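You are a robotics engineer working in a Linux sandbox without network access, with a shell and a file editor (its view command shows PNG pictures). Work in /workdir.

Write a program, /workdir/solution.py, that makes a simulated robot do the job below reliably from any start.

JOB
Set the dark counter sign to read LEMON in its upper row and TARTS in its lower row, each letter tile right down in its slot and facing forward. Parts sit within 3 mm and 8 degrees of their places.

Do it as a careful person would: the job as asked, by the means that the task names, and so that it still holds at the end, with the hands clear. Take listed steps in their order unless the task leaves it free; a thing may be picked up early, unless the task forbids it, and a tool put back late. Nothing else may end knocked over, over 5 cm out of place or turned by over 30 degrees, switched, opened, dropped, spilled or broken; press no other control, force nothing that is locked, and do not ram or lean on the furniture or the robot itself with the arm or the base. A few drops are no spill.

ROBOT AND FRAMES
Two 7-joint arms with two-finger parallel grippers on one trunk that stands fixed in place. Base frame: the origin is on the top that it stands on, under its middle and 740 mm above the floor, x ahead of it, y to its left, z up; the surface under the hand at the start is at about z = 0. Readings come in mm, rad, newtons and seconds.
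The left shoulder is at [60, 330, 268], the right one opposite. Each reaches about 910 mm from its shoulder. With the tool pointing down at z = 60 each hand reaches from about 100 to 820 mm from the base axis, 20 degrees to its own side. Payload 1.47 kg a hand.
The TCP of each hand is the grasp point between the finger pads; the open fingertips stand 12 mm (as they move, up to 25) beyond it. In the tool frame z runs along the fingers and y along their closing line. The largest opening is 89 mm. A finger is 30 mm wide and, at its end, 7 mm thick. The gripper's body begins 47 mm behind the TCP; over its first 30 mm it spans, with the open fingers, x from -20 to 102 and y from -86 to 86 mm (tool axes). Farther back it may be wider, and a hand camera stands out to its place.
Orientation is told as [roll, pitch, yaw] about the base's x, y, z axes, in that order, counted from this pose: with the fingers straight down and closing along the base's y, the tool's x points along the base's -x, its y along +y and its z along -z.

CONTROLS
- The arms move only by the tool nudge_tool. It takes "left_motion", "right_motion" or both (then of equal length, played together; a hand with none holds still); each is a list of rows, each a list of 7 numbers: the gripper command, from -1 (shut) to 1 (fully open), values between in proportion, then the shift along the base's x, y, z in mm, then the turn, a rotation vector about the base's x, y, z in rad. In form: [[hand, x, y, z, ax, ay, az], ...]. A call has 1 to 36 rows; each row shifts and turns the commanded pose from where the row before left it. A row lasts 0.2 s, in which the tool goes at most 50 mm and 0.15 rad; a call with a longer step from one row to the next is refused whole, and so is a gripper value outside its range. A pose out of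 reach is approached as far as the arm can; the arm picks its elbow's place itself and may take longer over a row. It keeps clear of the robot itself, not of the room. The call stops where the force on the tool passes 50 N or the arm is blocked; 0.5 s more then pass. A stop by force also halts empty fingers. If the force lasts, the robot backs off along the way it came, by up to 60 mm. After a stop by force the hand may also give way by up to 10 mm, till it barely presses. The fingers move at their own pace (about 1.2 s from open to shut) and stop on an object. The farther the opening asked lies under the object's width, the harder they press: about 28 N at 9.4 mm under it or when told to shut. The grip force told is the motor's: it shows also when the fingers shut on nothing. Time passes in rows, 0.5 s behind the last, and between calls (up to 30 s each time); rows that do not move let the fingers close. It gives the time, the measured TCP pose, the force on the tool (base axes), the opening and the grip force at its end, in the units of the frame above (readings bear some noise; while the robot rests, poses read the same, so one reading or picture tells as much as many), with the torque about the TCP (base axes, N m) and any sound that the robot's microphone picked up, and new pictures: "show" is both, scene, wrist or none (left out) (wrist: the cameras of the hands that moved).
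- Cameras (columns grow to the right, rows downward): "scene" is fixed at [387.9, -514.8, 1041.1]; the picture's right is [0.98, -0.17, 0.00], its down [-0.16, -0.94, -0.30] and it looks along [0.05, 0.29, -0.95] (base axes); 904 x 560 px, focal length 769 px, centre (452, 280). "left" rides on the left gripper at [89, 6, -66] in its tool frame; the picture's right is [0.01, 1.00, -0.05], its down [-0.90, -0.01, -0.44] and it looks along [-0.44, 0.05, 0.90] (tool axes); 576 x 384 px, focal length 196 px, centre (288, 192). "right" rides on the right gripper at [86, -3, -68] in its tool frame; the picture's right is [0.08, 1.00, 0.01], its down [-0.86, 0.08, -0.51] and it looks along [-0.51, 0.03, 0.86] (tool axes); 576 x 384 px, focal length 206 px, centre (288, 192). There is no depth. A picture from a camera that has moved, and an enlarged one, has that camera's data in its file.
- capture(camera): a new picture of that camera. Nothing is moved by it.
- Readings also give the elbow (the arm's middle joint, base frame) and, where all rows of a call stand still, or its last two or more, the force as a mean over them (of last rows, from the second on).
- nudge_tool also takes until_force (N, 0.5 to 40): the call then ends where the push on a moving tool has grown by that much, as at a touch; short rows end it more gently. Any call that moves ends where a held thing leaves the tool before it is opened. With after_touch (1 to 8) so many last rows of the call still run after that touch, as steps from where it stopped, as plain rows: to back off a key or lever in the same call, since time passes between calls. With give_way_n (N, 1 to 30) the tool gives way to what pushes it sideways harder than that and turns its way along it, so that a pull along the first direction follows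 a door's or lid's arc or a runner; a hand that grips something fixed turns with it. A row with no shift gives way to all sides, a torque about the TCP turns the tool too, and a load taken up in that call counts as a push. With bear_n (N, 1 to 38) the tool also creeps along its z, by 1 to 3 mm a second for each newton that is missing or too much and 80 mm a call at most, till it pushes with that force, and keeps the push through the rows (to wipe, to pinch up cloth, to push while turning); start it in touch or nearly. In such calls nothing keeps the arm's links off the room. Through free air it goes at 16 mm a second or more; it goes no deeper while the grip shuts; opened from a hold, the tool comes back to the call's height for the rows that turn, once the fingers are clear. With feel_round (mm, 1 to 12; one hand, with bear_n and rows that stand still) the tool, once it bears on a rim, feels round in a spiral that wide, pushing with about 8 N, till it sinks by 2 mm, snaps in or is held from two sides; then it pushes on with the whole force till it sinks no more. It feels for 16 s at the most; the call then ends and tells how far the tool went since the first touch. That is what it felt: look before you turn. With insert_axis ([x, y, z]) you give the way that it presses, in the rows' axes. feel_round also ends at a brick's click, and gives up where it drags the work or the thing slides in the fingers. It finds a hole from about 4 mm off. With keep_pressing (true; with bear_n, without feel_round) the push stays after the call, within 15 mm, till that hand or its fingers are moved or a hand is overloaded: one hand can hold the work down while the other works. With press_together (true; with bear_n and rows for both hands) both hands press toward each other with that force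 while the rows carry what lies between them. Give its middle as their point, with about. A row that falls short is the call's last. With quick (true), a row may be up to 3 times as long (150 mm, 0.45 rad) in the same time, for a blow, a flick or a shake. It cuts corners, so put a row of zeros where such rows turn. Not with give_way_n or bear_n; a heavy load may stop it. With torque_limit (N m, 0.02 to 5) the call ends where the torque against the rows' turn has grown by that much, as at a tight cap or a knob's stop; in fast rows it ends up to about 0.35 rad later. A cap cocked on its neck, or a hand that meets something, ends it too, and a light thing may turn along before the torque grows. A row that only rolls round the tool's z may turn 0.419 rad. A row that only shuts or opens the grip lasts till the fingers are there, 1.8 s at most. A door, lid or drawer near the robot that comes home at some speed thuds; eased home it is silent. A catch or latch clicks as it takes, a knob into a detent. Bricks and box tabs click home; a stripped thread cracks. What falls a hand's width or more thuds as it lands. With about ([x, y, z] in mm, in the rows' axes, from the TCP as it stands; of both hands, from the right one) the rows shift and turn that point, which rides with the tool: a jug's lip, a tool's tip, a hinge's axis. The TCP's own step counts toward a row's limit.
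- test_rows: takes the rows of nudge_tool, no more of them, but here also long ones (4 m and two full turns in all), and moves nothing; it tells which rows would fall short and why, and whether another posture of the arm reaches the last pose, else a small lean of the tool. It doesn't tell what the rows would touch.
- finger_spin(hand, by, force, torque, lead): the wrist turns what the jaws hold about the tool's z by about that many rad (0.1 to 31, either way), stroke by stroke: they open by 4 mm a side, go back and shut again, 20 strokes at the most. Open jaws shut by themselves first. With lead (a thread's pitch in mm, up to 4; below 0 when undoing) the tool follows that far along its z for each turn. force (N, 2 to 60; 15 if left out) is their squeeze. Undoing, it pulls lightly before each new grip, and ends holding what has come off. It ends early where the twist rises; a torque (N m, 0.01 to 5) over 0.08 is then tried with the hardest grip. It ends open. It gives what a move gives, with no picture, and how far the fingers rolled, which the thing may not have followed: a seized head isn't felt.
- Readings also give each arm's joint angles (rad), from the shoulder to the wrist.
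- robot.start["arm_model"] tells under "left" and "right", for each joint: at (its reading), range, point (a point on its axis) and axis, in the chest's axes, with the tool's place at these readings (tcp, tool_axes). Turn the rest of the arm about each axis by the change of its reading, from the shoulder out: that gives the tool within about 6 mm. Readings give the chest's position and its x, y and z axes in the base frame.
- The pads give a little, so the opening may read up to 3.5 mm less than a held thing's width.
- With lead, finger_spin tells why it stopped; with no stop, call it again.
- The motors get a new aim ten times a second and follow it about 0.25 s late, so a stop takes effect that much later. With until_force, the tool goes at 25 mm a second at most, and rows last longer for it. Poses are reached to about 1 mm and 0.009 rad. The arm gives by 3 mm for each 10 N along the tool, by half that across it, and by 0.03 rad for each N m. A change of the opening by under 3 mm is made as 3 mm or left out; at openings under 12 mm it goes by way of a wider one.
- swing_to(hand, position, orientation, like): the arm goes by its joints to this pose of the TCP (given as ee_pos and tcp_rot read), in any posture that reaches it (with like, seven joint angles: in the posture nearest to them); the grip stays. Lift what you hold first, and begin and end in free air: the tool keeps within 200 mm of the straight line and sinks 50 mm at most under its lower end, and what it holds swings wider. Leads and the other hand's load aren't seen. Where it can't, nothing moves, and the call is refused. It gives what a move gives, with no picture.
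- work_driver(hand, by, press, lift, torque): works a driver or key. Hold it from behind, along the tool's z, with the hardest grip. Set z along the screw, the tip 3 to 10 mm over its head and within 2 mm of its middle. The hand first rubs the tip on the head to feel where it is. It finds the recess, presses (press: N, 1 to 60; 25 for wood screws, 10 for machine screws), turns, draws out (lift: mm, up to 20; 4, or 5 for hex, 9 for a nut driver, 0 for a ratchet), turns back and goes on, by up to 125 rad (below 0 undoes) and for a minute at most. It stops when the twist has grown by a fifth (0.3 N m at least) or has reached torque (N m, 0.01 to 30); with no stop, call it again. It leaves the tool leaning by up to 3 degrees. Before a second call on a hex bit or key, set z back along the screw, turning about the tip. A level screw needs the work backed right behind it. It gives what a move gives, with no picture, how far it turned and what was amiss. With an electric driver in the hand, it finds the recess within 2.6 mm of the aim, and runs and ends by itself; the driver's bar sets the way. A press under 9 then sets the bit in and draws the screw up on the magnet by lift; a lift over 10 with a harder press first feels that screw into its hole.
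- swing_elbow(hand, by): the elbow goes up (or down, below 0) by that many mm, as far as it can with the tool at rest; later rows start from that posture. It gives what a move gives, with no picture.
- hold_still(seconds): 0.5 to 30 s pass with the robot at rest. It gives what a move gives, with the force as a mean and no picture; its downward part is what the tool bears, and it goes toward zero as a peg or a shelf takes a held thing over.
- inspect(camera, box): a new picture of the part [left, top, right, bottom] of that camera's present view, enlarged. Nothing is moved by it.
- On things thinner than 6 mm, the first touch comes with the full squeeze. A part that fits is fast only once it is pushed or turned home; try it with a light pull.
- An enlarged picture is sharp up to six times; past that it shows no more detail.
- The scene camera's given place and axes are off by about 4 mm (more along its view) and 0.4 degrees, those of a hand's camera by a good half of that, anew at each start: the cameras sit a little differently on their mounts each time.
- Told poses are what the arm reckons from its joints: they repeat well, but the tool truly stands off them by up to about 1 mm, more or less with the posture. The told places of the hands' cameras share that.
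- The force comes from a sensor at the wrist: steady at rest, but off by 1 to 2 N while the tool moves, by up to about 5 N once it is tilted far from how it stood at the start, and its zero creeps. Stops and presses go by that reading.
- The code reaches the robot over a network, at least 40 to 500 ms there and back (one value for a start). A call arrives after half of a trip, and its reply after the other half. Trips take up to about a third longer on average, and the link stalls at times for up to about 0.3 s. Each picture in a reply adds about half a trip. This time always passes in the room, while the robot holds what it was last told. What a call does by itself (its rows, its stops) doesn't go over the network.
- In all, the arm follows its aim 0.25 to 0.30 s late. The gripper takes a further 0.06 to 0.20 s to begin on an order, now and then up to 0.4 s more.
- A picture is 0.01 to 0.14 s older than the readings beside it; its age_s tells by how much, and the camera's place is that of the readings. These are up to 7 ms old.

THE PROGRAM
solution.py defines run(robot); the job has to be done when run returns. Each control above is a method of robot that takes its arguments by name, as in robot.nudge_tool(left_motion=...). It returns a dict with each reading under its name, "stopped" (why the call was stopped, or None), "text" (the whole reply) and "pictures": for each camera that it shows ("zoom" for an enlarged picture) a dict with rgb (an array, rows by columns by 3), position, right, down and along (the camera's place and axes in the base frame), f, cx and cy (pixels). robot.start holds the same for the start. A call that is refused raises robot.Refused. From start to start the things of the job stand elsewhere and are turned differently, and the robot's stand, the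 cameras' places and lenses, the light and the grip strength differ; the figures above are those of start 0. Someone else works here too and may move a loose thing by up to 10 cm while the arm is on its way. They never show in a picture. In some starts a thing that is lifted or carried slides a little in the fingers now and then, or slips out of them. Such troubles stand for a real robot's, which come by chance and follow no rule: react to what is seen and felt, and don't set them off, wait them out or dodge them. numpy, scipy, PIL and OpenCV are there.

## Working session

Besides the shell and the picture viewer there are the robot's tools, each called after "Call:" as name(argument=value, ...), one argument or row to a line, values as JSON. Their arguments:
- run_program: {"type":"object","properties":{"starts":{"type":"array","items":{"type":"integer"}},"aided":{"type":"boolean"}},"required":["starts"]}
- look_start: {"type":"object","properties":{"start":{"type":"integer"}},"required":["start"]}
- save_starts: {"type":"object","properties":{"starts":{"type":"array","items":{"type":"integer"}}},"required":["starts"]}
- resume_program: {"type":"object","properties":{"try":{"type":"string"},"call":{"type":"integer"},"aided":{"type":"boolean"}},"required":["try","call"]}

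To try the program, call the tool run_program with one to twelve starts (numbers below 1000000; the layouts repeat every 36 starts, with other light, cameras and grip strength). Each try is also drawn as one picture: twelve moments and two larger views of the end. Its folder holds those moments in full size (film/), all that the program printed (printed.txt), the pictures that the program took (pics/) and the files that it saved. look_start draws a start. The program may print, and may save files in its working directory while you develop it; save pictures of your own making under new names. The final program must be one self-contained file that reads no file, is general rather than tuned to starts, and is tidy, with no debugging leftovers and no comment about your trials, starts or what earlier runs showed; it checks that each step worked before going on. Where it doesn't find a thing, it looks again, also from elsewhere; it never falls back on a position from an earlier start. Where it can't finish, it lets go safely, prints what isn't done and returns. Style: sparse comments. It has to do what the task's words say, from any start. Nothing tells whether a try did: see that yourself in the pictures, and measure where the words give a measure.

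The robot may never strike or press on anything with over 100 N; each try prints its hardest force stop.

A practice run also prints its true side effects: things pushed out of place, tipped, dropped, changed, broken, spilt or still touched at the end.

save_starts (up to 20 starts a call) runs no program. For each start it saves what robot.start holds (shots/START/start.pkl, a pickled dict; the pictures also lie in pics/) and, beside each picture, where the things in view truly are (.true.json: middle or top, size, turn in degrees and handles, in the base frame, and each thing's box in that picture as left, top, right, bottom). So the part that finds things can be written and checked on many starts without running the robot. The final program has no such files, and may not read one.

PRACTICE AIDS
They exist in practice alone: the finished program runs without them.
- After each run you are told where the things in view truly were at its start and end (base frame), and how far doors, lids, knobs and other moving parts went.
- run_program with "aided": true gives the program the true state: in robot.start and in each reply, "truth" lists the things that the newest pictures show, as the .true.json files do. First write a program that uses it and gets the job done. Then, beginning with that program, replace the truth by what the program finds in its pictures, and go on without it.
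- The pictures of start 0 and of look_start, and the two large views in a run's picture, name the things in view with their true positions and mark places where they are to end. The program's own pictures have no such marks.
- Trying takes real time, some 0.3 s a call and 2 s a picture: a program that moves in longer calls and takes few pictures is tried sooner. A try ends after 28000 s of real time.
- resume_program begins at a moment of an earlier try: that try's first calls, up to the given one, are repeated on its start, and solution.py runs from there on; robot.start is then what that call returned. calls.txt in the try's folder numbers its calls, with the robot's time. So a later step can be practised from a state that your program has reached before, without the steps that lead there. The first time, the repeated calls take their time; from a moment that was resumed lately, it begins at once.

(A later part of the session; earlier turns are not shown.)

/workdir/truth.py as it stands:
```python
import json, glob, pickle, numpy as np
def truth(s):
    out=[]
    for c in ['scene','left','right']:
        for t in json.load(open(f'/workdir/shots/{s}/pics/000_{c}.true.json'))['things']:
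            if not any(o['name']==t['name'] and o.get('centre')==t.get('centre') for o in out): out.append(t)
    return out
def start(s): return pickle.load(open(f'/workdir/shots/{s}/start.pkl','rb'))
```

```bash
cd /workdir && ls && wc -l src/*.py && cat build.sh rec.py summ.sh && ls runs | tail -30
```

```text
build.sh
col.py
dry.py
e1.py
ed.py
exp
faces.pkl
kin
kin.py
lib.py
mk_glyphs.py
mont.py
o1.txt
o2.txt
ov.py
pics
rec.py
replay.py
runs
shots
solution.py
src
src_bak1
src_bak2
src_bak3
src_bak4
start0
summ.sh
t_25.py
t_34.py
t_34b.py
t_34c.py
t_35.py
t_a.py
t_b.py
t_b16.py
t_cal.py
t_cal2.py
t_calls.py
t_card.py
t_clip.py
t_col.py
t_col2.py
t_col3.py
t_drop.py
t_eval.py
t_fing.py
t_g.py
t_geo.py
t_grip.py
t_h.py
t_jar.py
t_lay.py
t_mat.py
t_move.py
t_plan.py
t_r15.py
t_rack.py
t_rack2.py
t_scene.py
t_score.py
t_sec.py
t_sec2.py
t_self.py
t_shape.py
t_show.py
t_surv.py
t_tiles.py
t_wall.py
t_wall2.py
t_way.py
t_way2.py
truth.py
view
   122 src/a_geometry.py
   170 src/b_arm.py
   213 src/c_view.py
   249 src/d_fit.py
   285 src/e_things.py
   400 src/f_rig.py
   302 src/g_scene.py
   283 src/h_look.py
   189 src/i_plan.py
   343 src/j_job.py
  2556 total
cd /workdir; cat src/*.py rec.py > solution.py; python3 -c "import ast;ast.parse(open('solution.py').read())"; python3 -m pyflakes solution.py 2>/dev/null | head


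# ---- development recorder
_run = run
class _Rec:
    def __init__(s, robot):
        s._r = robot; s.setter = None; s.states = {}; s.log = []; s.start = robot.start; s.Refused = robot.Refused; s._add('start', {}, robot.start)
    def _add(s, name, k, o):
        if isinstance(o, dict):
            o = dict(o); o['pictures'] = {c: {**p, 'rgb': cv2.imencode('.png', np.asarray(p['rgb']))[1]} for c, p in o.get('pictures', {}).items()}
        s.log.append((name, k, o))
        if s.setter and name in ('inspect', 'capture'): s.states[len(s.log) - 1] = _state(s.setter)
    def __getattr__(s, name):
        def f(**k):
            try: o = getattr(s._r, name)(**k)
            except s._r.Refused as e:
                s._add(name, k, str(e)); raise
            s._add(name, k, o); return o
        return f
def _state(S):
    scene, rig = S.scene, S.rig
    return dict(tiles=[(t.pose,t.letter,t.seat and (scene.racks().index(t.seat.rack),*t.seat[1:])) for t in scene.tiles],racks=[r.pose for r in scene.racks()],card=scene.card and (scene.card.pose,scene.card.scale),clutter=scene.clutter,level=scene.level,scale=scene.scale,counter=vars(scene.counter),errors={h:rig.cameras[h].error for h in HANDS},grey={h:c.to_grey for h,c in rig.cameras.items()},held={h:t and t.pose for h,t in rig.held.items()})
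def run(robot):
    import pickle, time, traceback, builtins
    global print
    r = _Rec(robot); t = time.time(); lines = []
    def print(*a, **k): lines.append('[%d] ' % (len(r.log) - 1) + ' '.join(map(str, a)))
    class D:
        def append(s, x):
            if isinstance(x[0], str): print('  ', *x)
    globals()['DEBUG'] = D()
    _S = Setter.__init__
    def init(s, robot): _S(s, robot); r.setter = s
    Setter.__init__ = init
    try: _run(r)
    except Exception: print(traceback.format_exc())
    pickle.dump(r.log, open('log.pkl', 'wb')); r.states[len(r.log)] = _state(r.setter); pickle.dump(r.states, open('states.pkl', 'wb'))
    print('calls', len(r.log), 'pics', sum(len(o['pictures']) for _, _, o in r.log if isinstance(o, dict)), 'real %.0f' % (time.time() - t), 'cpu %.0f' % time.process_time(), 'MB', __import__('resource').getrusage(0).ru_maxrss // 1024)
    open('out.txt', 'w').write('\n'.join(lines) + '\n'); builtins.print('\n'.join(l[:150] if 'Traceback' not in l else l[-400:] for l in lines if not any(w in l for w in (']    ', 'carry', 'calibrated')))[-900:])
for d in "$@"; do echo "== $d"; grep -E "touch|push|feel|sits|press|Trying|proof|carry|Trace" $d/out.txt | sed -E 's/ +/ /g; s/(touch|push|feel) \[ ?[^ ]+ [^ ]+ ([^] ]+) ?\].*/\1 \2/' | cut -c1-70 | awk '/carry/{printf "\n%s", $1 $3; next} {$1=""; printf "%s", $0}' | sed 's/Trying again:/!/g'; echo; done
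024_start20
024_start3
024_start7
024_start8
025_start0
026_start0
027_start11
027_start12
027_start13
027_start14
027_start20
027_start7
028_start15
028_start16
028_start19
028_start22
028_start23
028_start24
029_start25
029_start26
029_start27
029_start28
029_start30
029_start31
030_start32
030_start34
030_start35
030_start52
030_start61
030_start69
```

```bash
cd /workdir && cat src/j_job.py
```

```text
# ---------------------------------------------------------------- the job

UPRIGHT = RESTS[:1]
LYING = RESTS[1:3] + tuple((axes @ FLIP[:3, :3], height) for axes, height in RESTS[1:3])
PATIENCE = 10  # setbacks in a row after which the robot gives up


def lane_part(work, lane, start, end):
    """Tool poses along the lane from one height above the grasp to another."""
    ends = np.vstack([0 * Z, lane.bends])
    between = sorted((z for z in ends[:, 2] if min(start, end) < z < max(start, end)), reverse=bool(start > end))
    return [shifted(work, [np.interp(z, ends[:, 2], column) for column in ends.T]) for z in (*between, end)]


def as_held(tile):
    """The held tile's turn and height when the hand points down and all but touches the counter."""
    depth = max(tile.bounds(0)[:, 2].max(), tip_reach(tile.span(Y)) + 3)
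    return [(TOOL_DOWN @ tile.pose[:3, :3], (depth - tile.pose[2, 3]) / tile.scale)]


def letter_for(seat):
    return WORDS[seat.row][seat.column]


def is_right(tile):
    return tile.letter == letter_for(tile.seat) and angle_between(tile.pose, tile.seat.pose) < 0.1


class Setter:
    def __init__(self, robot):
        self.scene = Scene()
        self.rig = Rig(robot, self.scene)
        self.scout, self.planner = Scout(self.rig, self.scene), Planner(self.rig, self.scene)
        self.mapped, self.thorough, self.misgivings = False, False, 0
        self.urgencies, self.finished = {}, set()

    def empty_seats(self):
        return [seat for seat in self.scene.sign.seats() if not self.scene.tile_in(seat)]

    def set_seats(self):
        return {tile.seat[1:] for tile in self.scene.tiles if tile.in_sign() and is_right(tile) and not tile.proud}

    def pairs(self):
        """The empty seats, each with a tile for it or None."""
        free, pairs = [tile for tile in self.scene.tiles if not tile.in_sign()], []
        for seat in self.empty_seats():
            tile = min((t for t in free if t.letter == letter_for(seat)), key=lambda t: bool(t.seat), default=None)
            free = [t for t in free if t is not tile]
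            pairs.append((seat, tile))
        return pairs

    def holds(self, hand, span):
        return span - 4.5 < self.rig.width(hand) < span + 2

    def check_hold(self, hand):
        if not self.holds(hand, self.rig.held[hand].span(Y)):
            self.rig.held[hand] = None
            raise Surprise("the tile has left the fingers")

    def leave(self, hand, work, lane):
        rig = self.rig
        height, top = (rig.aim[hand] - work)[2, 3], lane.bends[-1, 2]
        if rig.line(hand, *lane_part(work, lane, height, top)):
            rig.move(hand, *lane_part(work, lane, (rig.aim[hand] - work)[2, 3], top))
            raise Surprise("the way up was interrupted")

    def pick(self, tile, move):
        rig, scout, (hand, grasp, lane, *_) = self.rig, self.scout, move
        tile.tries.append((hand, grasp))
        rig.go(hand, lane.joints[-1], [lane.joints])
        rig.set_grip(hand, grasp.span + PLAY)
        scout.confirm(tile, scout.glance(hand, tile))
        work = tile.pose @ grasp.pose
        hover = tile.bounds(0)[:, 2].max() + 8 - apply(work, finger_balls(grasp.span)[:, :3])[:, 2].min()
        try:
            rig.creep(hand, *lane_part(work, lane, np.inf, hover))
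            scout.confirm(tile, rig.close_up(hand, tile.bounds(25)))
            work = tile.pose @ grasp.pose
            rig.creep(hand, *lane_part(work, lane, hover, hover - 3), *lane_part(work, lane, hover - 3, 0))
            in_hand, free = (inverse(rig.tool(hand)) @ tile.pose)[:3, 3], rig.load(hand)
            in_hand[1] = TANG_HALF[2] * tile.scale * grasp.pose[2, 1]
            rig.set_grip(hand, 0)
            DEBUG.append(("width", round(rig.width(hand) - grasp.span, 1), rig.now[f"{hand}_contact_force"], rig.now[f"{hand}_grasp_force"]))
            if not self.holds(hand, grasp.span):
                rig.set_grip(hand, grasp.span + PLAY)
                raise Surprise("the fingers did not close squarely on the tile")
            if tile.seat and rig.is_caught(hand, free):
                rig.line(hand, work)
                rig.set_grip(hand, grasp.span + PLAY)
                raise Trouble("the tile does not come out of its slot")
            self.scene.tiles.remove(tile)
            rig.held[hand], tile.pose, tile.seat, tile.views = tile, frame(in_hand, grasp.pose[:3, :3].T), None, []
        finally:
            self.leave(hand, work, lane)

    def bring(self, hand, goals):
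        """Carries the held tile over a goal, or else over a free place; gives that goal and the lane down to it."""
        rig, planner, tile = self.rig, self.planner, self.rig.held[hand]
        for _ in range(5):
            found = planner.delivery(hand, goals)
            for rests in (UPRIGHT, LYING, as_held(tile)):
                found = found or planner.delivery(hand, planner.resting_places(tile, rests))
            if not found:
                raise Surprise("there is no place to put the tile down")
            (goal, lane), planned = found, tile.pose
            rig.go(hand, lane.joints[-1], [lane.joints])
            self.check_hold(hand)
            seen = self.scout.see_grip(hand)
            tile.pose = planned if seen is None else seen
            if seen is None and goal.seat:
                goals = []
            elif tile.offset(planned) < 3:
                break
        return goal, lane

    def put(self, hand, goals):
        rig, scout, tile = self.rig, self.scout, self.rig.held[hand]
        goal, lane = self.bring(hand, goals if tile.attempts < 3 else [])
        view = scout.glance(hand, tile.placed(goal.pose))
        if goal.seat:
            scout.confirm_rack(goal.seat.rack, view)
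        tile.attempts += 1
        place = goal.seat or goal
        work = place.pose @ inverse(tile.pose)
        try:
            rig.creep(hand, *lane_part(work, lane, np.inf, LIFT + 8))
            self.check_hold(hand)
            if tile.attempts == 1 and (seen := scout.see_grip(hand)) is not None and tile.offset(seen) > 6.5:
                raise Trouble("the tile seems to have slid in the fingers")
            if goal.seat:
                scout.confirm_rack(goal.seat.rack, rig.close_up(hand, tile.placed(place.pose).bounds(35)))
            work = place.pose @ inverse(tile.pose)
            if rig.line(hand, *lane_part(work, lane, LIFT + 8, LIFT - 2), step=3.0, until_force=4.0):
                raise Trouble("the tile touches too early")
            free = rig.load(hand)
            rig.line(hand, shifted(work, -2 * Z), step=1.5, until_force=4.0)
            self.check_hold(hand)
            if goal.seat:
                self.insert(hand, work, free)
            down = (rig.tool(hand) - work)[2, 3] < 1.5
            rig.set_grip(hand, tile.span(Y) + PLAY)
            rig.back_off(hand, shifted(rig.aim[hand], 10 * Z))
            rig.held[hand], tile.pose, tile.seat = None, place.pose, goal.seat
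            tile.tries, tile.looks, tile.attempts, tile.proud = [], 0, 0, bool(goal.seat)
            self.scene.tiles.append(tile)
            tile.proud = tile.proud and not (down and scout.sits_home(hand, tile))
        finally:
            self.leave(hand, work, lane)
        if not goal.seat:
            scout.confirm(tile, rig.close_up(hand, tile.bounds(40)))

    def insert(self, hand, work, free):
        """Pushes the held tile, which touches the mouth of its tight slot, as deep as the grip can."""
        rig, touch = self.rig, self.rig.tool(hand)

        def push(force):
            upright = rig.tool(hand)
            rig.bear(hand, np.r_[upright[:2, 3], work[2, 3] - 2], free + force)
            rig.line(hand, shifted(upright, (rig.tool(hand) - upright)[2, 3] * Z))

        def has_entered():
            self.check_hold(hand)
            return rig.tool(hand)[2, 3] < min(max(touch[2, 3] - 2.5, work[2, 3] + 6), work[2, 3] + 9)

        DEBUG.append(("touch", (rig.tool(hand) - work)[:3, 3].round(1), rig.now[f"{hand}_contact_force"], rig.now["time_s"]))
        if (touch - work)[2, 3] > SLOT_DEPTH + 3.5:
            raise Trouble("the tile touches too early")
        push(16)
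        DEBUG.append(("push", (rig.tool(hand) - work)[:3, 3].round(1)))
        if has_entered():
            return
        found = rig.feel_down(hand, 11.0)
        DEBUG.append(("feel", (rig.tool(hand) - work)[:3, 3].round(1), found))
        if not (has_entered() or found or rig.is_caught(hand, free)):
            rig.back_off(hand, shifted(touch, 8 * Z))
            raise Trouble("the tile does not find its slot")
        push(16)

    def press(self, tile):
        """Rocks and presses a tile home with the fingertips, which also measures its height."""
        rig, scout = self.rig, self.scout
        move = self.planner.pressing(tile)
        if not move:
            raise Surprise("a tile cannot be reached to press it down")
        hand, grasp, lane, *_ = move
        tile.tries.append((hand, grasp))
        rig.go(hand, lane.joints[-1], [lane.joints])
        scout.confirm_rack(tile.seat.rack, scout.glance(hand, tile))
        rig.set_grip(hand, 0)
        work = tile.pose @ grasp.pose
        top = work[:3, 3] - STANDOFF * Z
        try:
            rig.creep(hand, *lane_part(work, lane, np.inf, LIFT - 4))
            free = rig.load(hand)
            rig.line(hand, shifted(work, -(STANDOFF + 4) * Z), step=1.5, until_force=4.0)
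            for aside, force in ((0, 27), (2, 30), (-2, 33), (0, 38)):
                rig.bear(hand, top + aside * tile.pose[:3, 0] - 7 * Z, free + force)
                height, firm = rig.tool(hand)[2, 3] - top[2], rig.load(hand) > free + 15
                DEBUG.append(("press", round(height, 1)))
                if height < 0.8:
                    break
            rig.back_off(hand, shifted(work, (height + 6) * Z))
        finally:
            self.leave(hand, work, lane)
        rig.set_grip(hand, NARROW)
        if height > 2.5 or not firm:
            raise Surprise("a tile does not stand at its height in the sign")
        tile.proud = False

    def carry(self, tile, goals, cornered=False):
        """Moves the tile to one of the goals, if one grasp can do that."""
        move = self.planner.transfer(tile, goals, cornered)
        if move:
            print("carry", tile.letter, tile.pose[:3, 3].round(), move.hand, round(move.cost, 1), move.grasp.pose[:3, 2].round(1), move.goal.pose[:3, 3].round(), self.rig.now["time_s"])
            self.pick(tile, move)
            self.put(move.hand, [move.goal])
        return bool(move)

    def set_aside(self, tile):
        """Stands the tile, or else lays it, where it can be read and grasped afresh."""
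        tile.relays += 1
        ways = ((UPRIGHT, False), (LYING, False), (UPRIGHT + LYING, True))
        return tile.relays <= 8 and any(self.carry(tile, self.planner.resting_places(tile, rests), cornered)
                                        for rests, cornered in ways)

    def correct(self, tile):
        """Reads a tile in the sign that may not belong there, and takes it out if it does not."""
        tile.letter, tile.looks = None, 0
        self.scout.read_tiles(lambda: False, [tile])
        if tile in self.scene.tiles and tile.in_sign() and not is_right(tile) and not self.set_aside(tile):
            raise Surprise("a wrong tile stands in the sign")

    def goals_for(self, tile):
        return [Goal(seat.pose, seat, 0) for seat in self.empty_seats() if letter_for(seat) == tile.letter]

    def urgency(self, seat, tile):
        """Awkward moves come first, while the slots beside them are empty; then the lower row."""
        if seat not in self.urgencies:
            move = self.planner.transfer(tile, [Goal(seat.pose, seat, 0)])
            self.urgencies[seat] = (move.cost if move else 9) + 0.5 * seat.row
        return self.urgencies[seat]

    def advance(self):
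        """Makes one move toward the finished sign."""
        self.scout.read_tiles(lambda: all(tile for _, tile in self.pairs()))
        pairs = self.pairs()
        missing = "".join(letter_for(seat) for seat, tile in pairs if not tile)
        unread = [tile for tile in self.scene.tiles if missing and not tile.letter and not tile.seat]
        if not pairs or any(self.set_aside(tile) for tile in unread):
            return
        for seat, tile in sorted((pair for pair in pairs if pair[1]), key=lambda pair: -self.urgency(*pair)):
            if self.carry(tile, [Goal(seat.pose, seat, 0)]) or self.set_aside(tile):
                return
        self.thorough = True
        raise Surprise(f"no tile is found for {missing}" if missing else "no grasp is found for the remaining tiles")

    def proofread(self):
        """Reads the sign afresh; a face that cannot be seen keeps the letter read before."""
        tiles = {tile: tile.letter for tile in self.scene.tiles if tile.in_sign()}
        for tile in tiles:
            tile.letter, tile.looks, tile.views = None, 3, []
        try:
            self.scout.read_tiles(lambda: False, tiles)
        finally:
            DEBUG.append(("proofread", "".join(tile.letter or "?" for tile in tiles)))
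            for tile, letter in tiles.items():
                tile.letter = tile.letter or letter

    def step(self):
        """Does the next thing; whether all is done."""
        rig, scene = self.rig, self.scene
        loaded = [hand for hand in HANDS if rig.held[hand]]
        proud = min((t for t in scene.tiles if t.in_sign() and t.proud), key=lambda t: len(t.tries), default=None)
        for hand in loaded:
            self.check_hold(hand)
        self.mapped = self.mapped and self.misgivings < (5 if loaded else 3)
        if not self.mapped:
            self.scout.survey(self.thorough)
            self.mapped, self.misgivings, self.urgencies = True, 0, {}
            print("surveyed", len(self.scene.tiles), self.rig.now["time_s"])
        elif loaded:
            self.put(loaded[0], self.goals_for(rig.held[loaded[0]]))
        elif doubtful := [tile for tile in scene.tiles if tile.in_sign() and not is_right(tile)]:
            self.correct(doubtful[0])
        elif proud and (len(proud.tries) < 2 or not self.empty_seats()):
            self.press(proud)
        elif self.empty_seats():
            self.advance()
        else:
            self.proofread()
            return len(self.set_seats()) == len(scene.sign.seats())
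        return False

    def work(self):
        self.scout.look_round()
        setbacks, record, done = 0, 0, False
        while not done and setbacks < PATIENCE:
            try:
                done = self.step()
            except Trouble as trouble:
                print(f"Trying again: {trouble}")
                setbacks += 1
                self.misgivings += 1
                self.mapped = self.mapped and not isinstance(trouble, Surprise)
            if self.scene.tiles:
                self.finished = self.set_seats()
            if len(self.finished) > record:
                setbacks, self.misgivings, record = 0, 0, len(self.finished)

    def let_go(self, hand):
        """Puts the held tile on a free place, or failing that on whatever lies below it."""
        rig = self.rig
        try:
            if not self.mapped:
                self.scout.survey(False)
            self.put(hand, [])
        except Trouble:
            if rig.held[hand]:
                above = rig.aim[hand]
                rig.line(hand, shifted(above, (self.scene.level - above[2, 3]) * Z), step=3.0, until_force=4.0)
                rig.set_grip(hand, rig.width(hand) + PLAY)
                rig.held[hand] = None
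                rig.line(hand, above)

    def withdraw(self):
        for hand in HANDS:
            try:
                if self.rig.held[hand]:
                    self.let_go(hand)
                self.rig.rise(hand, TALL)
            except Trouble as trouble:
                print(f"The {hand} hand could not withdraw: {trouble}")


def run(robot):
    setter = Setter(robot)
    setter.work()
    setter.withdraw()
    left = [f"{letter} (letter {column + 1} of {word})" for row, word in enumerate(WORDS)
            for column, letter in enumerate(word) if (row, column) not in setter.finished]
    print(f"Not set: {', '.join(left)}." if left else f"The sign reads {' '.join(WORDS)}.")
```

```bash
cd /workdir && cat src/h_look.py
```

```text
# ---------------------------------------------------------------- looking

NARROW = 23.5
CLEARLY = 3.0  # of a section's full rating of 4.7
SIGHT_WAYS = unit(np.array([(0, 0, 1), (0.7, 0, 1), (-0.7, 0, 1), (0, 0.7, 1), (0, -0.7, 1.0)]))


class Scout:
    """Moves the hands' cameras about and keeps the scene up to date."""

    def __init__(self, rig, scene):
        self.rig, self.scene, self.known, self.alarms = rig, scene, [], []
        self.room_views = [rig.view(name, picture) for name, picture in rig.robot.start["pictures"].items()]
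        scene.counter = Counter(self.room_views)

    def learn_room(self, views):
        self.room_views += views
        for camera in self.rig.cameras.values():
            camera.learn_grey(self.room_views, self.scene.counter)
        self.scene.counter = Counter(self.room_views)

    def forget(self):
        """Lifts both hands above anything that may stand on the counter, and takes all of it as unknown."""
        scene = self.scene
        for hand in HANDS:
            self.rig.rise(hand, TALL + 24)
        scene.tiles, scene.blocks, scene.sign, scene.card = [], [], None, None
        scene.clutter = [box(frame(), (-2000, -2000, -500), (2000, 2000, TALL))]

    def look_round(self):
        """Turns each hand on the spot, to be sure of the wall before the arms travel."""
        rig, views = self.rig, []
        self.forget()
        for hand in HANDS:
            try:
                rig.set_grip(hand, NARROW)
                way = -np.copysign(1.45, rig.joints(hand)[6])
                for _ in range(2):
                    rig.go(hand, rig.joints(hand) + way * np.eye(7)[6], alone=True)
                    views.append(rig.photo(hand))
            except Trouble as trouble:
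                print(f"The {hand} hand cannot look round: {trouble}")
        self.learn_room(views)

    def sweep(self, views, thorough):
        """Adds wide pictures until each spot within reach was seen from several sides."""
        rig, scene = self.rig, self.scene
        circle = turn(np.outer(np.arange(14) * np.pi / 7, Z)) @ (95, 0, 20)
        spots = np.vstack([grid(np.arange(-300, 1000, 45), np.arange(-1100, 1100, 45), [20]), circle,
                           *(circle + arm.shoulder * (1, 1, 0) for arm in rig.arms.values())])
        spots = spots[(scene.counter.inset(spots) > 40) & (norm(spots) < 900) & (distance_to(rig.body, spots) > 15)]

        def quality(eyes, seen):
            rays = eyes[:, None] - spots
            return ramp(unit(rays) @ SIGHT_WAYS.T, 0.75, 0.95) * (seen * np.minimum(1, 450 / norm(rays)) ** 2)[..., None]

        def gain(eyes, seen):
            return np.mean(np.exp(-have.sum(1)) - np.exp(-np.maximum(have, quality(eyes, seen)).sum(2)), 1)

        for _ in range(22):
            have = quality(np.array([v.eye for v in views]), np.array([v.worth(spots) > 0 for v in views])).max(0)
            hand, gained = rig.seek_view(HANDS, rig.eyes_over(spots, 60, 320, 400, 500), spots, gain)
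            if hand is None and len(views) < 7:
                raise Surprise("the arms find no way to look over the counter")
            views += [rig.photo(hand)] if hand else []
            if gained < (0.005 if thorough else 0.015):
                break
        return views

    def survey(self, thorough):
        """Maps the counter afresh; tiles that have not moved keep their letters."""
        rig, scene = self.rig, self.scene
        self.known = scene.tiles or self.known
        self.forget()
        if scene.measured:
            scene.views = self.sweep([rig.photo(hand) for hand in HANDS], thorough)
        else:
            scene.views = self.sweep([v for v in self.room_views if v.camera.name in HANDS], thorough)
            self.learn_room([v for v in scene.views if v not in self.room_views])
        scene.find_stands()
        if scene.sign and not scene.measured:
            self.calibrate()
            scene.find_stands()
        if scene.sign is None:
            raise Surprise("the sign is not to be seen")
        scene.find_tiles()
        scene.find_clutter()
        for k, tile in enumerate(scene.tiles):
            tile.proud = tile.in_sign()
            for old in self.known:
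                if old.in_sign() and tile.in_sign() and old.seat[1:] == tile.seat[1:]:
                    old.pose, old.views = tile.pose @ inverse(old.seat.pose) @ old.pose, []
                if old.same_place(tile.pose) and bool(old.seat) == bool(tile.seat):
                    scene.tiles[k], old.seat, old.looks = old, tile.seat, 0
                    if old.seat:
                        old.reseat()

    def view_sign(self, hands, way):
        """A close-up of the sign from about that direction, or None."""
        rig, sign = self.rig, self.scene.sign
        points = sign.bounds(1)[1::2]

        def gain(eyes, seen):
            rays = eyes - sign.pose[:3, 3]
            return np.exp(5 * (unit(rays) @ unit(way) - 1)) * np.minimum(1, 380 / norm(rays)) * seen.mean(1) ** 3

        hand, _ = rig.seek_view(hands, rig.eyes_over(points, 300, 300, 400), points, gain)
        return rig.close_up(hand, sign.bounds(15)) if hand else None

    def trace_sign(self, view):
        """The sign's outline as this picture alone has it, or None; the map stays as it is."""
        sign, others = self.scene.sign, self.scene.solids(self.scene.sign)
        pose, scale, best = sign.pose, sign.scale, (0.72, [None])
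        for shift in grid((0, -6, 6), (0, -5, 5), [0]):
            sign.pose = pose @ frame(shift)
            outlines = fit(lambda: [Outline(view, sign, others)], [freedom(sign, SLIDING), resizing(sign, 0.04)],
                           (8, 6, 4, 3, 2, 1.2, 0.8))
            best = max(best, (rack_match(outlines), outlines), key=lambda fitted: fitted[0])
            sign.pose, sign.scale = pose, scale
        return best[1][0]

    def calibrate(self):
        """Takes pictures of the sign and the fingers, from which all later measures follow."""
        rig, views, fingers = self.rig, [], []
        for hand, first in zip(HANDS, (0.5, -0.5)):
            for heading, width in zip(first + np.array([0, 2.1, 4.2]), (80, 50, NARROW)):
                views.append(self.view_sign([hand], np.array([np.cos(heading), np.sin(heading), 1.9])))
                rig.set_grip(hand, width)
                tips = apply(rig.tool(hand), grid((-5, 25), (-width / 2 - 22, width / 2 + 22), (-15, 30)))
                fingers.append(Fingers(rig.close_up(hand, tips), rig.width(hand)))
        if not self.measure([view for view in views if view], fingers):
            for hand in HANDS:
                rig.cameras[hand].error = np.zeros(6)
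            self.room_views = [v for v in self.room_views if v.camera.name not in HANDS] + list(map(rig.photo, HANDS))
            raise Surprise("the pictures of the sign do not agree")

    def measure(self, views, fingers):
        """Fits the hand cameras' mounts, the counter's height and the set's size; whether the pictures agree."""
        scene, sign = self.scene, self.scene.sign
        for sign.pose in (sign.pose, sign.pose @ FLIP):
            traced = [outline for view in views if (outline := self.trace_sign(view))]
            if len(traced) >= 3:
                break
        views = [outline.view for outline in traced]
        cameras, shifts = [self.rig.cameras[hand] for hand in HANDS], grid(*[np.arange(-12, 13)] * 3)
        for camera in cameras:
            contrast = sum(pair.contrast(shifts) for pair in fingers if pair.view.camera is camera)
            camera.error[:3] -= shifts[contrast.argmax()] @ camera.mount[:3, :3]
        unknowns = [freedom(sign, (10, 10, 8, 0, 0, 0.2)), resizing(sign, 0.04),
                    *map(mounting, cameras), *map(wobble, views)]

        def finger_outlines():
            return [Outline(pair.view, pair, behind_robot=False) for pair in fingers]

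        traced += fit(finger_outlines, unknowns, (2, 1.5, 1))
        for reach in (30, 10) if views else ():
            solve(traced, unknowns, reach)
        outlines = fit(lambda: [Outline(v, sign, scene.solids(sign)) for v in views] + finger_outlines(), unknowns,
                       (2, 1.2, 0.8, 0.8))
        agreeing = [rack_match([o]) > 0.72 and norm(o.view.error[:3]) < 2.2 for o in outlines if o.thing is sign]
        print("calibrated", np.round([rack_match([o]) if o.thing is sign else o.hits().mean() for o in outlines], 2), sign.pose[:3, 3].round(1), round(sign.scale * 242, 1), np.round([norm(v.error[:3]) for v in views], 1))
        if len(agreeing) >= 3 and all(agreeing):
            scene.level, scene.scale, scene.measured = sign.pose[2, 3], sign.scale, True
        return scene.measured

    def legibility(self, faces, eyes, seen):
        """For each eye and face (tile, side), how well it could be read; seen holds the faces' corners."""
        rays = eyes[:, None] - np.array([tile.pose[:3, 3] for tile, _ in faces])
        slant = np.sum(unit(rays) * [side * tile.pose[:3, 1] for tile, side in faces], -1)
        whole = seen.reshape(len(eyes), len(faces), -1).all(2)
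        return ramp(slant, 0.17, 0.45) * ramp(norm(rays), 650, 400) * ramp(unit(rays)[..., 2], 0.3, 0.55) * whole

    def read_tiles(self, enough, among=None):
        """Reads faces until enough() holds or no unread face can be seen."""
        rig, scene = self.rig, self.scene
        for _ in range(25):
            faces = [(tile, side) for tile in scene.tiles if not tile.letter and tile.looks < 5 and tile in (among or [tile])
                     for side in ((-1,) if tile.back_known else (-1, 1)) if side * tile.pose[2, 1] > -0.5]
            if enough() or not faces:
                return
            points = np.vstack([tile.face(side, (-11, 11), (-15, 15), 1.0) for tile, side in faces])
            hand, _ = rig.seek_view(HANDS, rig.eyes_over(points, 260, 230, 380), points,
                                    lambda eyes, seen: np.sum(self.legibility(faces, eyes, seen) ** 2, 1))
            if hand is None:
                return
            eye = (rig.tool(hand) @ rig.cameras[hand].mount)[:3, 3]
            seen = rig.in_sight(hand, rig.tool(hand), points) & ~hidden(eye, points, rig.body + scene.solids())
            legible = self.legibility(faces, eye[None], seen)[0]
            for (tile, side), worth in zip(faces, legible):
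                if worth > 0.6 * legible.max():
                    self.read_tile(tile, rig.close_up(hand, tile.bounds(14)))

    def read_tile(self, tile, view):
        scene = self.scene
        tile.looks += 1
        tile.views = tile.views[-2:] + [view]
        match, count = self.fit_tile(tile, tile.views)
        if match < (0.55 if tile.seat else 0.8) and count > 25:
            scene.tiles.remove(tile)
            rival = scene.tile_at(tile.pose[:3, 3], tile.views)
            better = self.fit_tile(rival, tile.views)[0] if rival else 0
            print("rival", tile.pose[:3, 3].round(), round(match, 2), round(better, 2), count)
            if better > match + 0.05:
                tile.pose, tile.seat, tile.back_known, match = rival.pose, None, False, better
            if match > 0.45 or len(tile.views) < 2:
                scene.tiles.append(tile)
        side = int(np.sign((view.eye - tile.pose[:3, 3]) @ tile.pose[:3, 1]))
        if match > 0.5 and view.shows(tile.face(side, (-10, 0, 10), (-13, 0, 13), 1.0), scene.solids(tile)).all():
            letter = read_face(view, tile, side)
            if letter is not None:
                tile.pose = tile.pose @ FLIP if (side > 0) == bool(letter) else tile.pose
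                tile.letter, tile.back_known = letter or None, True
        if tile.seat:
            tile.reseat()

    def fit_tile(self, tile, close_ups):
        """Fits the tile to its pictures; gives the tally for the last close-up."""
        others = self.scene.solids(tile)
        if tile.seat:
            views, unknowns = close_ups[-1:], [freedom(tile, (1, 1, 0.5, 0.01, 0.01, 0.02))]
        else:
            views = best_views(self.scene.views, tile.bounds(0), others, 3) + close_ups
            unknowns = [tile.freedom(), *map(wobble, close_ups)]
        outlines = fit(lambda: [Outline(view, tile, others) for view in views], unknowns, (4, 3, 2, 1.2, 0.8))
        return tally([o for o in outlines if o.view is close_ups[-1]])

    def glance(self, hand, tile):
        """A picture of the tile's surroundings, which must hold nothing new."""
        middle = tile.pose[:3, 3]
        view = self.rig.close_up(hand, middle + grid((-80, 80), (-80, 80), (-middle[2], 0)))
        area = self.scene.newcomers(view, middle)
        if area:
            print("newcomer", area)
        if area > 250 and not any(norm(middle - place) < 20 for place in self.alarms):
            self.alarms.append(middle)
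            raise Surprise("something new stands in the way")
        return view

    def confirm(self, tile, view):
        """Refines the tile's pose from a near picture, which must show it in its place unless that is hidden."""
        scene, reaches = self.scene, (5, 3, 2, 1.2, 0.8)
        if tile.seat:
            self.confirm_rack(tile.seat.rack, view)
            unknown, reaches = freedom(tile, (0.4, 0.4, 0, 0.01, 0.01, 0.02)), reaches[2:]
        else:
            unknown = tile.freedom() if tile.lies_level() else freedom(tile, (1, 1, 1, 0.03, 0.03, 0.03))
        before = tile.pose
        match, count = scene.refit(tile, [view], [unknown], reaches)
        DEBUG.append(("tile", round(match, 2), count, (tile.pose - before)[:3, 3].round(1), round(57.3 * angle_between(tile.pose, before), 1)))
        if count > 12 and (match < 0.55 or norm((tile.pose - before)[:3, 3]) > (3 if tile.seat else 8)):
            tile.pose, tile.letter, tile.back_known, tile.views = before, None, False, []
            raise Surprise("a tile is not seen where it should be")
        if tile.seat or count <= 12:
            tile.pose = before

    def confirm_rack(self, rack, view):
        if not self.scene.refit_rack(rack, view):
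            raise Surprise("a stand is not seen where it was")

    def see_grip(self, hand):
        """The held tile's pose between the fingers, or None if the picture does not show it clearly."""
        rig, tile = self.rig, self.rig.held[hand]
        if abs(tile.pose[1, 2]) > 0.5:
            return None
        view = rig.close_up(hand, rig.carried(hand).bounds(18))
        rating, pose = Section(view, rig.tool(hand), tile, self.scene.solids()).find_held()
        DEBUG.append(("grip", round(rating, 2), (pose - tile.pose)[:3, 3].round(1), round(57.3 * angle_between(pose, tile.pose), 1)))
        if rating < CLEARLY:
            return None
        return pose if tile.offset(pose) > 1.5 else tile.pose

    def sits_home(self, hand, tile):
        """Whether the tile between the open fingers is seen to stand upright and right down in its slot."""
        view, tool = self.rig.close_up(hand, tile.bounds(30)), self.rig.tool(hand)
        if not self.scene.refit_rack(tile.seat.rack, view):
            return False
        tool = tool @ frame(Y * (inverse(tool) @ tile.pose)[:3, 3])
        section = Section(view, tool, tile.placed(inverse(tool) @ tile.pose), self.scene.solids(tile))
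        rating, height, lean = section.find_seated()
        DEBUG.append(("sits", round(rating, 2), round(height, 1), round(57.3 * lean, 1)))
        return rating > CLEARLY and height < 1.8 and abs(lean) < 0.055
```

```bash
cd /workdir && cat lib.py t_score.py ed.py
```

```text
import glob
for _f in sorted(glob.glob('/workdir/src/*.py')): exec(compile(open(_f).read(),_f,'exec'))
np.set_printoptions(precision=2,suppress=True,linewidth=170)
from truth import *
def loadlog(d):
    L=pickle.load(open(d+'/log.pkl','rb'))
    for _,_,o in L:
        if isinstance(o,dict):
            for p in o['pictures'].values(): p['rgb']=cv2.imdecode(p['rgb'],1)
    return L
_vi=View.__init__
def _vinit(s,c,p,*a): s.rgb=p['rgb']; _vi(s,c,p,*a)
View.__init__=_vinit
class Refused(Exception): pass
class Fake:
    Refused=Refused
    def __init__(s,st): s.start=st
def logviews(d,scene=None):
    scene=scene or Scene(); L=loadlog(d); rig=Rig(Fake(L[0][2]),scene); V=[]
    for i,(n,k,o) in enumerate(L):
        if not isinstance(o,dict): continue
        if 'left_ee_pos' in o: rig.now=o
        for c,p in o['pictures'].items():
            v=rig.view(k['camera'] if c=='zoom' else c,p,c=='zoom'); v.i=i; v.zoom=c=='zoom'; v.width=rig.width(v.camera.name) if v.camera.name!='scene' else 0; v.truth=o.get('truth'); V.append(v)
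        if i==0 and scene.counter is None: scene.counter=Counter(V)
    return rig,V,L
def tilemont(ims,cols,out='view/a.png'):
    ims=list(ims)
    while len(ims)%cols: ims.append(0*ims[0])
    cv2.imwrite(out,np.vstack([np.hstack(ims[i:i+cols]) for i in range(0,len(ims),cols)])[...,::-1])
def drawout(os,k=1):
    im=cv2.resize(os[0].view.rgb,None,fx=k,fy=k,interpolation=cv2.INTER_CUBIC)
    P=lambda p:tuple(np.rint(((p+.5)*k-.5)*16).astype(int))
    for o in os:
        a=o.view.project(o._placed(o.points-o.extents*.6)); b=o.view.project(o._placed(o.points+o.extents*.6))
        good=(o.weights>.1)&(abs(o.misses())<.2+2.5*o.spread()) if o.found is not None else np.ones(len(a),bool)
        for p,q,g in zip(a,b,good): cv2.line(im,P(p),P(q),(0,80,255) if g else (255,0,0),1,cv2.LINE_AA,4)
    return im
def logtruth(L):
    T=[]
    for _,_,o in L:
        for t in (o.get('truth') or []) if isinstance(o,dict) else []:
            if 'centre' in t and not any(u['name']==t['name'] and norm(np.subtract(u['centre'],t['centre']))<5 for u in T): T.append(t)
    return T
def matim(v):
    return (v._layers/255@np.array([(0,90,0),(255,255,255),(230,160,40),(150,30,30)])+(1-v.clear[...,None]/255)*(v.rgb*.5+(0,0,120))).clip(0,255).astype('u1')
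def restore(d):
    S=pickle.load(open(d+'/scene.pkl','rb')); sc=Scene(); sc.counter=Counter.__new__(Counter); vars(sc.counter).update(S['counter'])
    rig,V,L=logviews(d,sc); sc.level,sc.scale,sc.measured=S['level'],S['scale'],True
    for h in HANDS: rig.cameras[h].error=S['errors'][h]
    for h,g in S['grey'].items(): rig.cameras[h].to_grey=g
    first=min(v.i for v in V if v.zoom); sc.views=[v for v in V if v.i<first and v.camera.name!='scene']
    return sc,rig,V,L,S
def crops(views,p,r=70,n=6,size=250):
    p=np.array([p],float); vs=[v for v in views if v.within(v.project(p))[0]]; vs.sort(key=lambda v:-v.worth(p+grid((-20,0,20),(-20,0,20),[0])).mean()); a=[];b=[]
    for v in vs[:n]:
        k=size/(2*r*v.f/((p[0]-v.eye)@v.pose[:3,2])); c=v.project(p)[0]; M=np.array([[k,0,size/2-k*c[0]],[0,k,size/2-k*c[1]]])
        a.append(cv2.warpAffine(v.rgb,M,(size,size))); b.append(cv2.warpAffine(matim(v),M,(size,size)))
    pad=[np.zeros((size,size,3),'u1')]*(n-len(a)); return a+pad+b+pad
def full(d):
    sc,rig,V,L,S=restore(d)
    sc.sign,*sc.blocks=[Rack(sc.scale,4 if k else 5) for k in range(len(S['racks']))]
    for r,p in zip(sc.racks(),S['racks']): r.pose=p
    sc.card=Card(); sc.card.pose,sc.card.scale=S['card']
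    for P,l,seat in S['tiles']:
        t=Tile(P,sc.scale,seat and Seat(sc.racks()[seat[0]],*seat[1:])); t.letter=l; sc.tiles.append(t)
        if t.seat: t.reseat()
    return sc,rig,V,L,S
_logs={}
def at(d,i,L=None):
    """scene, rig and the view of call i, as the program had them then"""
    if d not in _logs: _logs.clear(); _logs[d]=loadlog(d),pickle.load(open(d+'/states.pkl','rb'))
    L,SS=_logs[d]; S=SS[min(k for k in SS if k>=i)]; i=min(i,len(L)-1)
    st=Setter.__new__(Setter); sc=st.scene=Scene(); sc.counter=Counter.__new__(Counter); vars(sc.counter).update(S['counter'])
    rig=st.rig=Rig(Fake(L[0][2]),sc); sc.level,sc.scale,sc.measured,sc.clutter=S['level'],S['scale'],True,S['clutter']
    st.scout=Scout.__new__(Scout); vars(st.scout).update(rig=rig,scene=sc,known=[],alarms=[]); st.planner=Planner(rig,sc)
    for h in HANDS: rig.cameras[h].error=S['errors'][h]; rig.held[h]=None if S['held'][h] is None else Tile(S['held'][h],sc.scale)
    for h,g in S['grey'].items(): rig.cameras[h].to_grey=g
    if S['racks']:
        sc.sign,*sc.blocks=[Rack(sc.scale,4 if k else 5) for k in range(len(S['racks']))]
        for r,p in zip(sc.racks(),S['racks']): r.pose=p
    if S['card']: sc.card=Card(); sc.card.pose,sc.card.scale=S['card']
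    for P,l,seat in S['tiles']:
        t=Tile(P,sc.scale,seat and Seat(sc.racks()[seat[0]],*seat[1:])); t.letter=l; sc.tiles.append(t)
    def now(j): return next(o for n,k,o in L[j::-1] if isinstance(o,dict) and 'left_ee_pos' in o)
    def view(j):
        n,k,o=L[j]; rig.now=now(j); v=rig.view(k['camera'],[*o['pictures'].values()][0],n=='inspect'); v.truth=o.get('truth'); v.i=j; rig.now=now(i); return v
    for h in HANDS:
        js=[j for j in range(i+1) if L[j][0]=='capture' and L[j][1]['camera']==h]
        if js: view(js[-1])
        for j in [j for j in range(i+1) if L[j][0]=='inspect' and L[j][1]['camera']==h][:6:2]: view(j)
    rig.now=now(i); st.view=view; st.L=L
    return st,sc,rig,(view(i) if L[i][0] in('capture','inspect') else None)
def survey_at(d,i):
    """scene with the wide views of the survey that ended at call i"""
    import re
    st,sc,rig,v=at(d,i+1); L=st.L
    t=[int(m) for m in re.findall(r'\[(\d+)\] Trying',open(d+'/out.txt').read()) if int(m)<i]
    sc.tiles,sc.blocks,sc.sign,sc.card=[],[],None,None
    sc.views=[]
    if not t:
        rig.now=L[0][2]; sc.views=[rig.view(h,L[0][2]['pictures'][h]) for h in HANDS]
    sc.views+=[st.view(j) for j in range(max(t,default=0)+1,i+1) if L[j][0]=='capture']
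    return st,sc,rig
def yaw(T): return np.degrees(np.arctan2(T[1,0],T[0,0]))
def calib_at(d):
    import re
    i=int(re.search(r'\[(\d+)\] calibrated',open(d+'/out.txt').read())[1]); st,sc,rig,v=at(d,i); L=st.L; views,fingers=[],[]
    for j in range(i+1):
        if L[j][0]=='inspect':
            v=st.view(j)
            if L[j-1][0]=='nudge_tool': fingers.append(Fingers(v,float(np.clip(L[j-1][2][v.camera.name+'_width'],0,89))))
            else: views.append(v)
    t=[t for t in logtruth(L[:100]) if t['name']=='counter sign'][0]
    return st,sc,rig,views,fingers,t
exec(open('lib.py').read())
import sys,re,os
def cmp(poses,T,scale):
    C=np.array([P[:3,3]-6*scale*P[:3,2] for P in poses]); TT=np.array([t['centre'] for t in T]); D=norm(C[:,None]-TT)
    return 'n%d'%len(C),[(TT[j].tolist(),T[j]['tilt'],round(D[:,j].min())) for j in np.flatnonzero(D.min(0)>4)],[C[j].round().tolist() for j in np.flatnonzero(D.min(1)>25)]
def quick(s,t,r): t.pose=r; return t
Scene._settle=quick
for d in sys.argv[1:]:
    if not os.path.exists(d+'/out.txt') or not os.path.exists(d+'/states.pkl'): continue
    m=re.search(r'\[(\d+)\] (surveyed|Trying)',open(d+'/out.txt').read())
    if not m: continue
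    i=int(m[1]); _,s0,_,_=at(d,i+1); st,sc,rig=survey_at(d,i); res=''
    rig.now=st.L[0][2]; V=[rig.view('scene',st.L[0][2]['pictures']['scene'])]+sc.views; c0=sc.counter; c7=Counter(V[:7]); sc.counter=Counter(V); cc=[np.r_[c.low-c0.low,c.high-c0.high].round().astype(int).tolist() for c in (c7,sc.counter)]
    if s0.tiles:
        sc.sign,sc.blocks,sc.card=s0.sign,s0.blocks,s0.card
        T=logtruth([st.L[v.i] for v in sc.views if hasattr(v,'i')]); T=[t for t in T if 'tile' in t['name'] and t['centre'][2]<110]
        sc.find_tiles(); a,b=cmp([t.pose for t in s0.tiles],T,sc.scale),cmp([t.pose for t in sc.tiles],T,sc.scale)
        res=' '.join(map(str,b))[:150]
    sc.level,sc.scale=-5.,.97
    for h in HANDS: rig.cameras[h].error=np.zeros(6)
    DEBUG.clear(); sc.find_stands()
    print(d[5:],*[x[1][0]+str(x[2])+':%.2f'%x[3] for x in DEBUG],*cc,res,flush=True)
import os
def path(f): return '/workdir/'+f if os.path.exists('/workdir/'+f) else '/workdir/src/'+f
def sub(f,a,b,n=1):
    p=path(f); s=open(p).read()
    assert s.count(a)>=1,(f,a)
    assert n==0 or s.count(a)==n,(f,a,s.count(a))
    open(p,'w').write(s.replace(a,b))
def cut(f,a,b,new):
    p=path(f); s=open(p).read(); i=s.index(a); j=s.index(b,i+len(a)) if b else len(s)
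    open(p,'w').write(s[:i]+new+s[j:])
```

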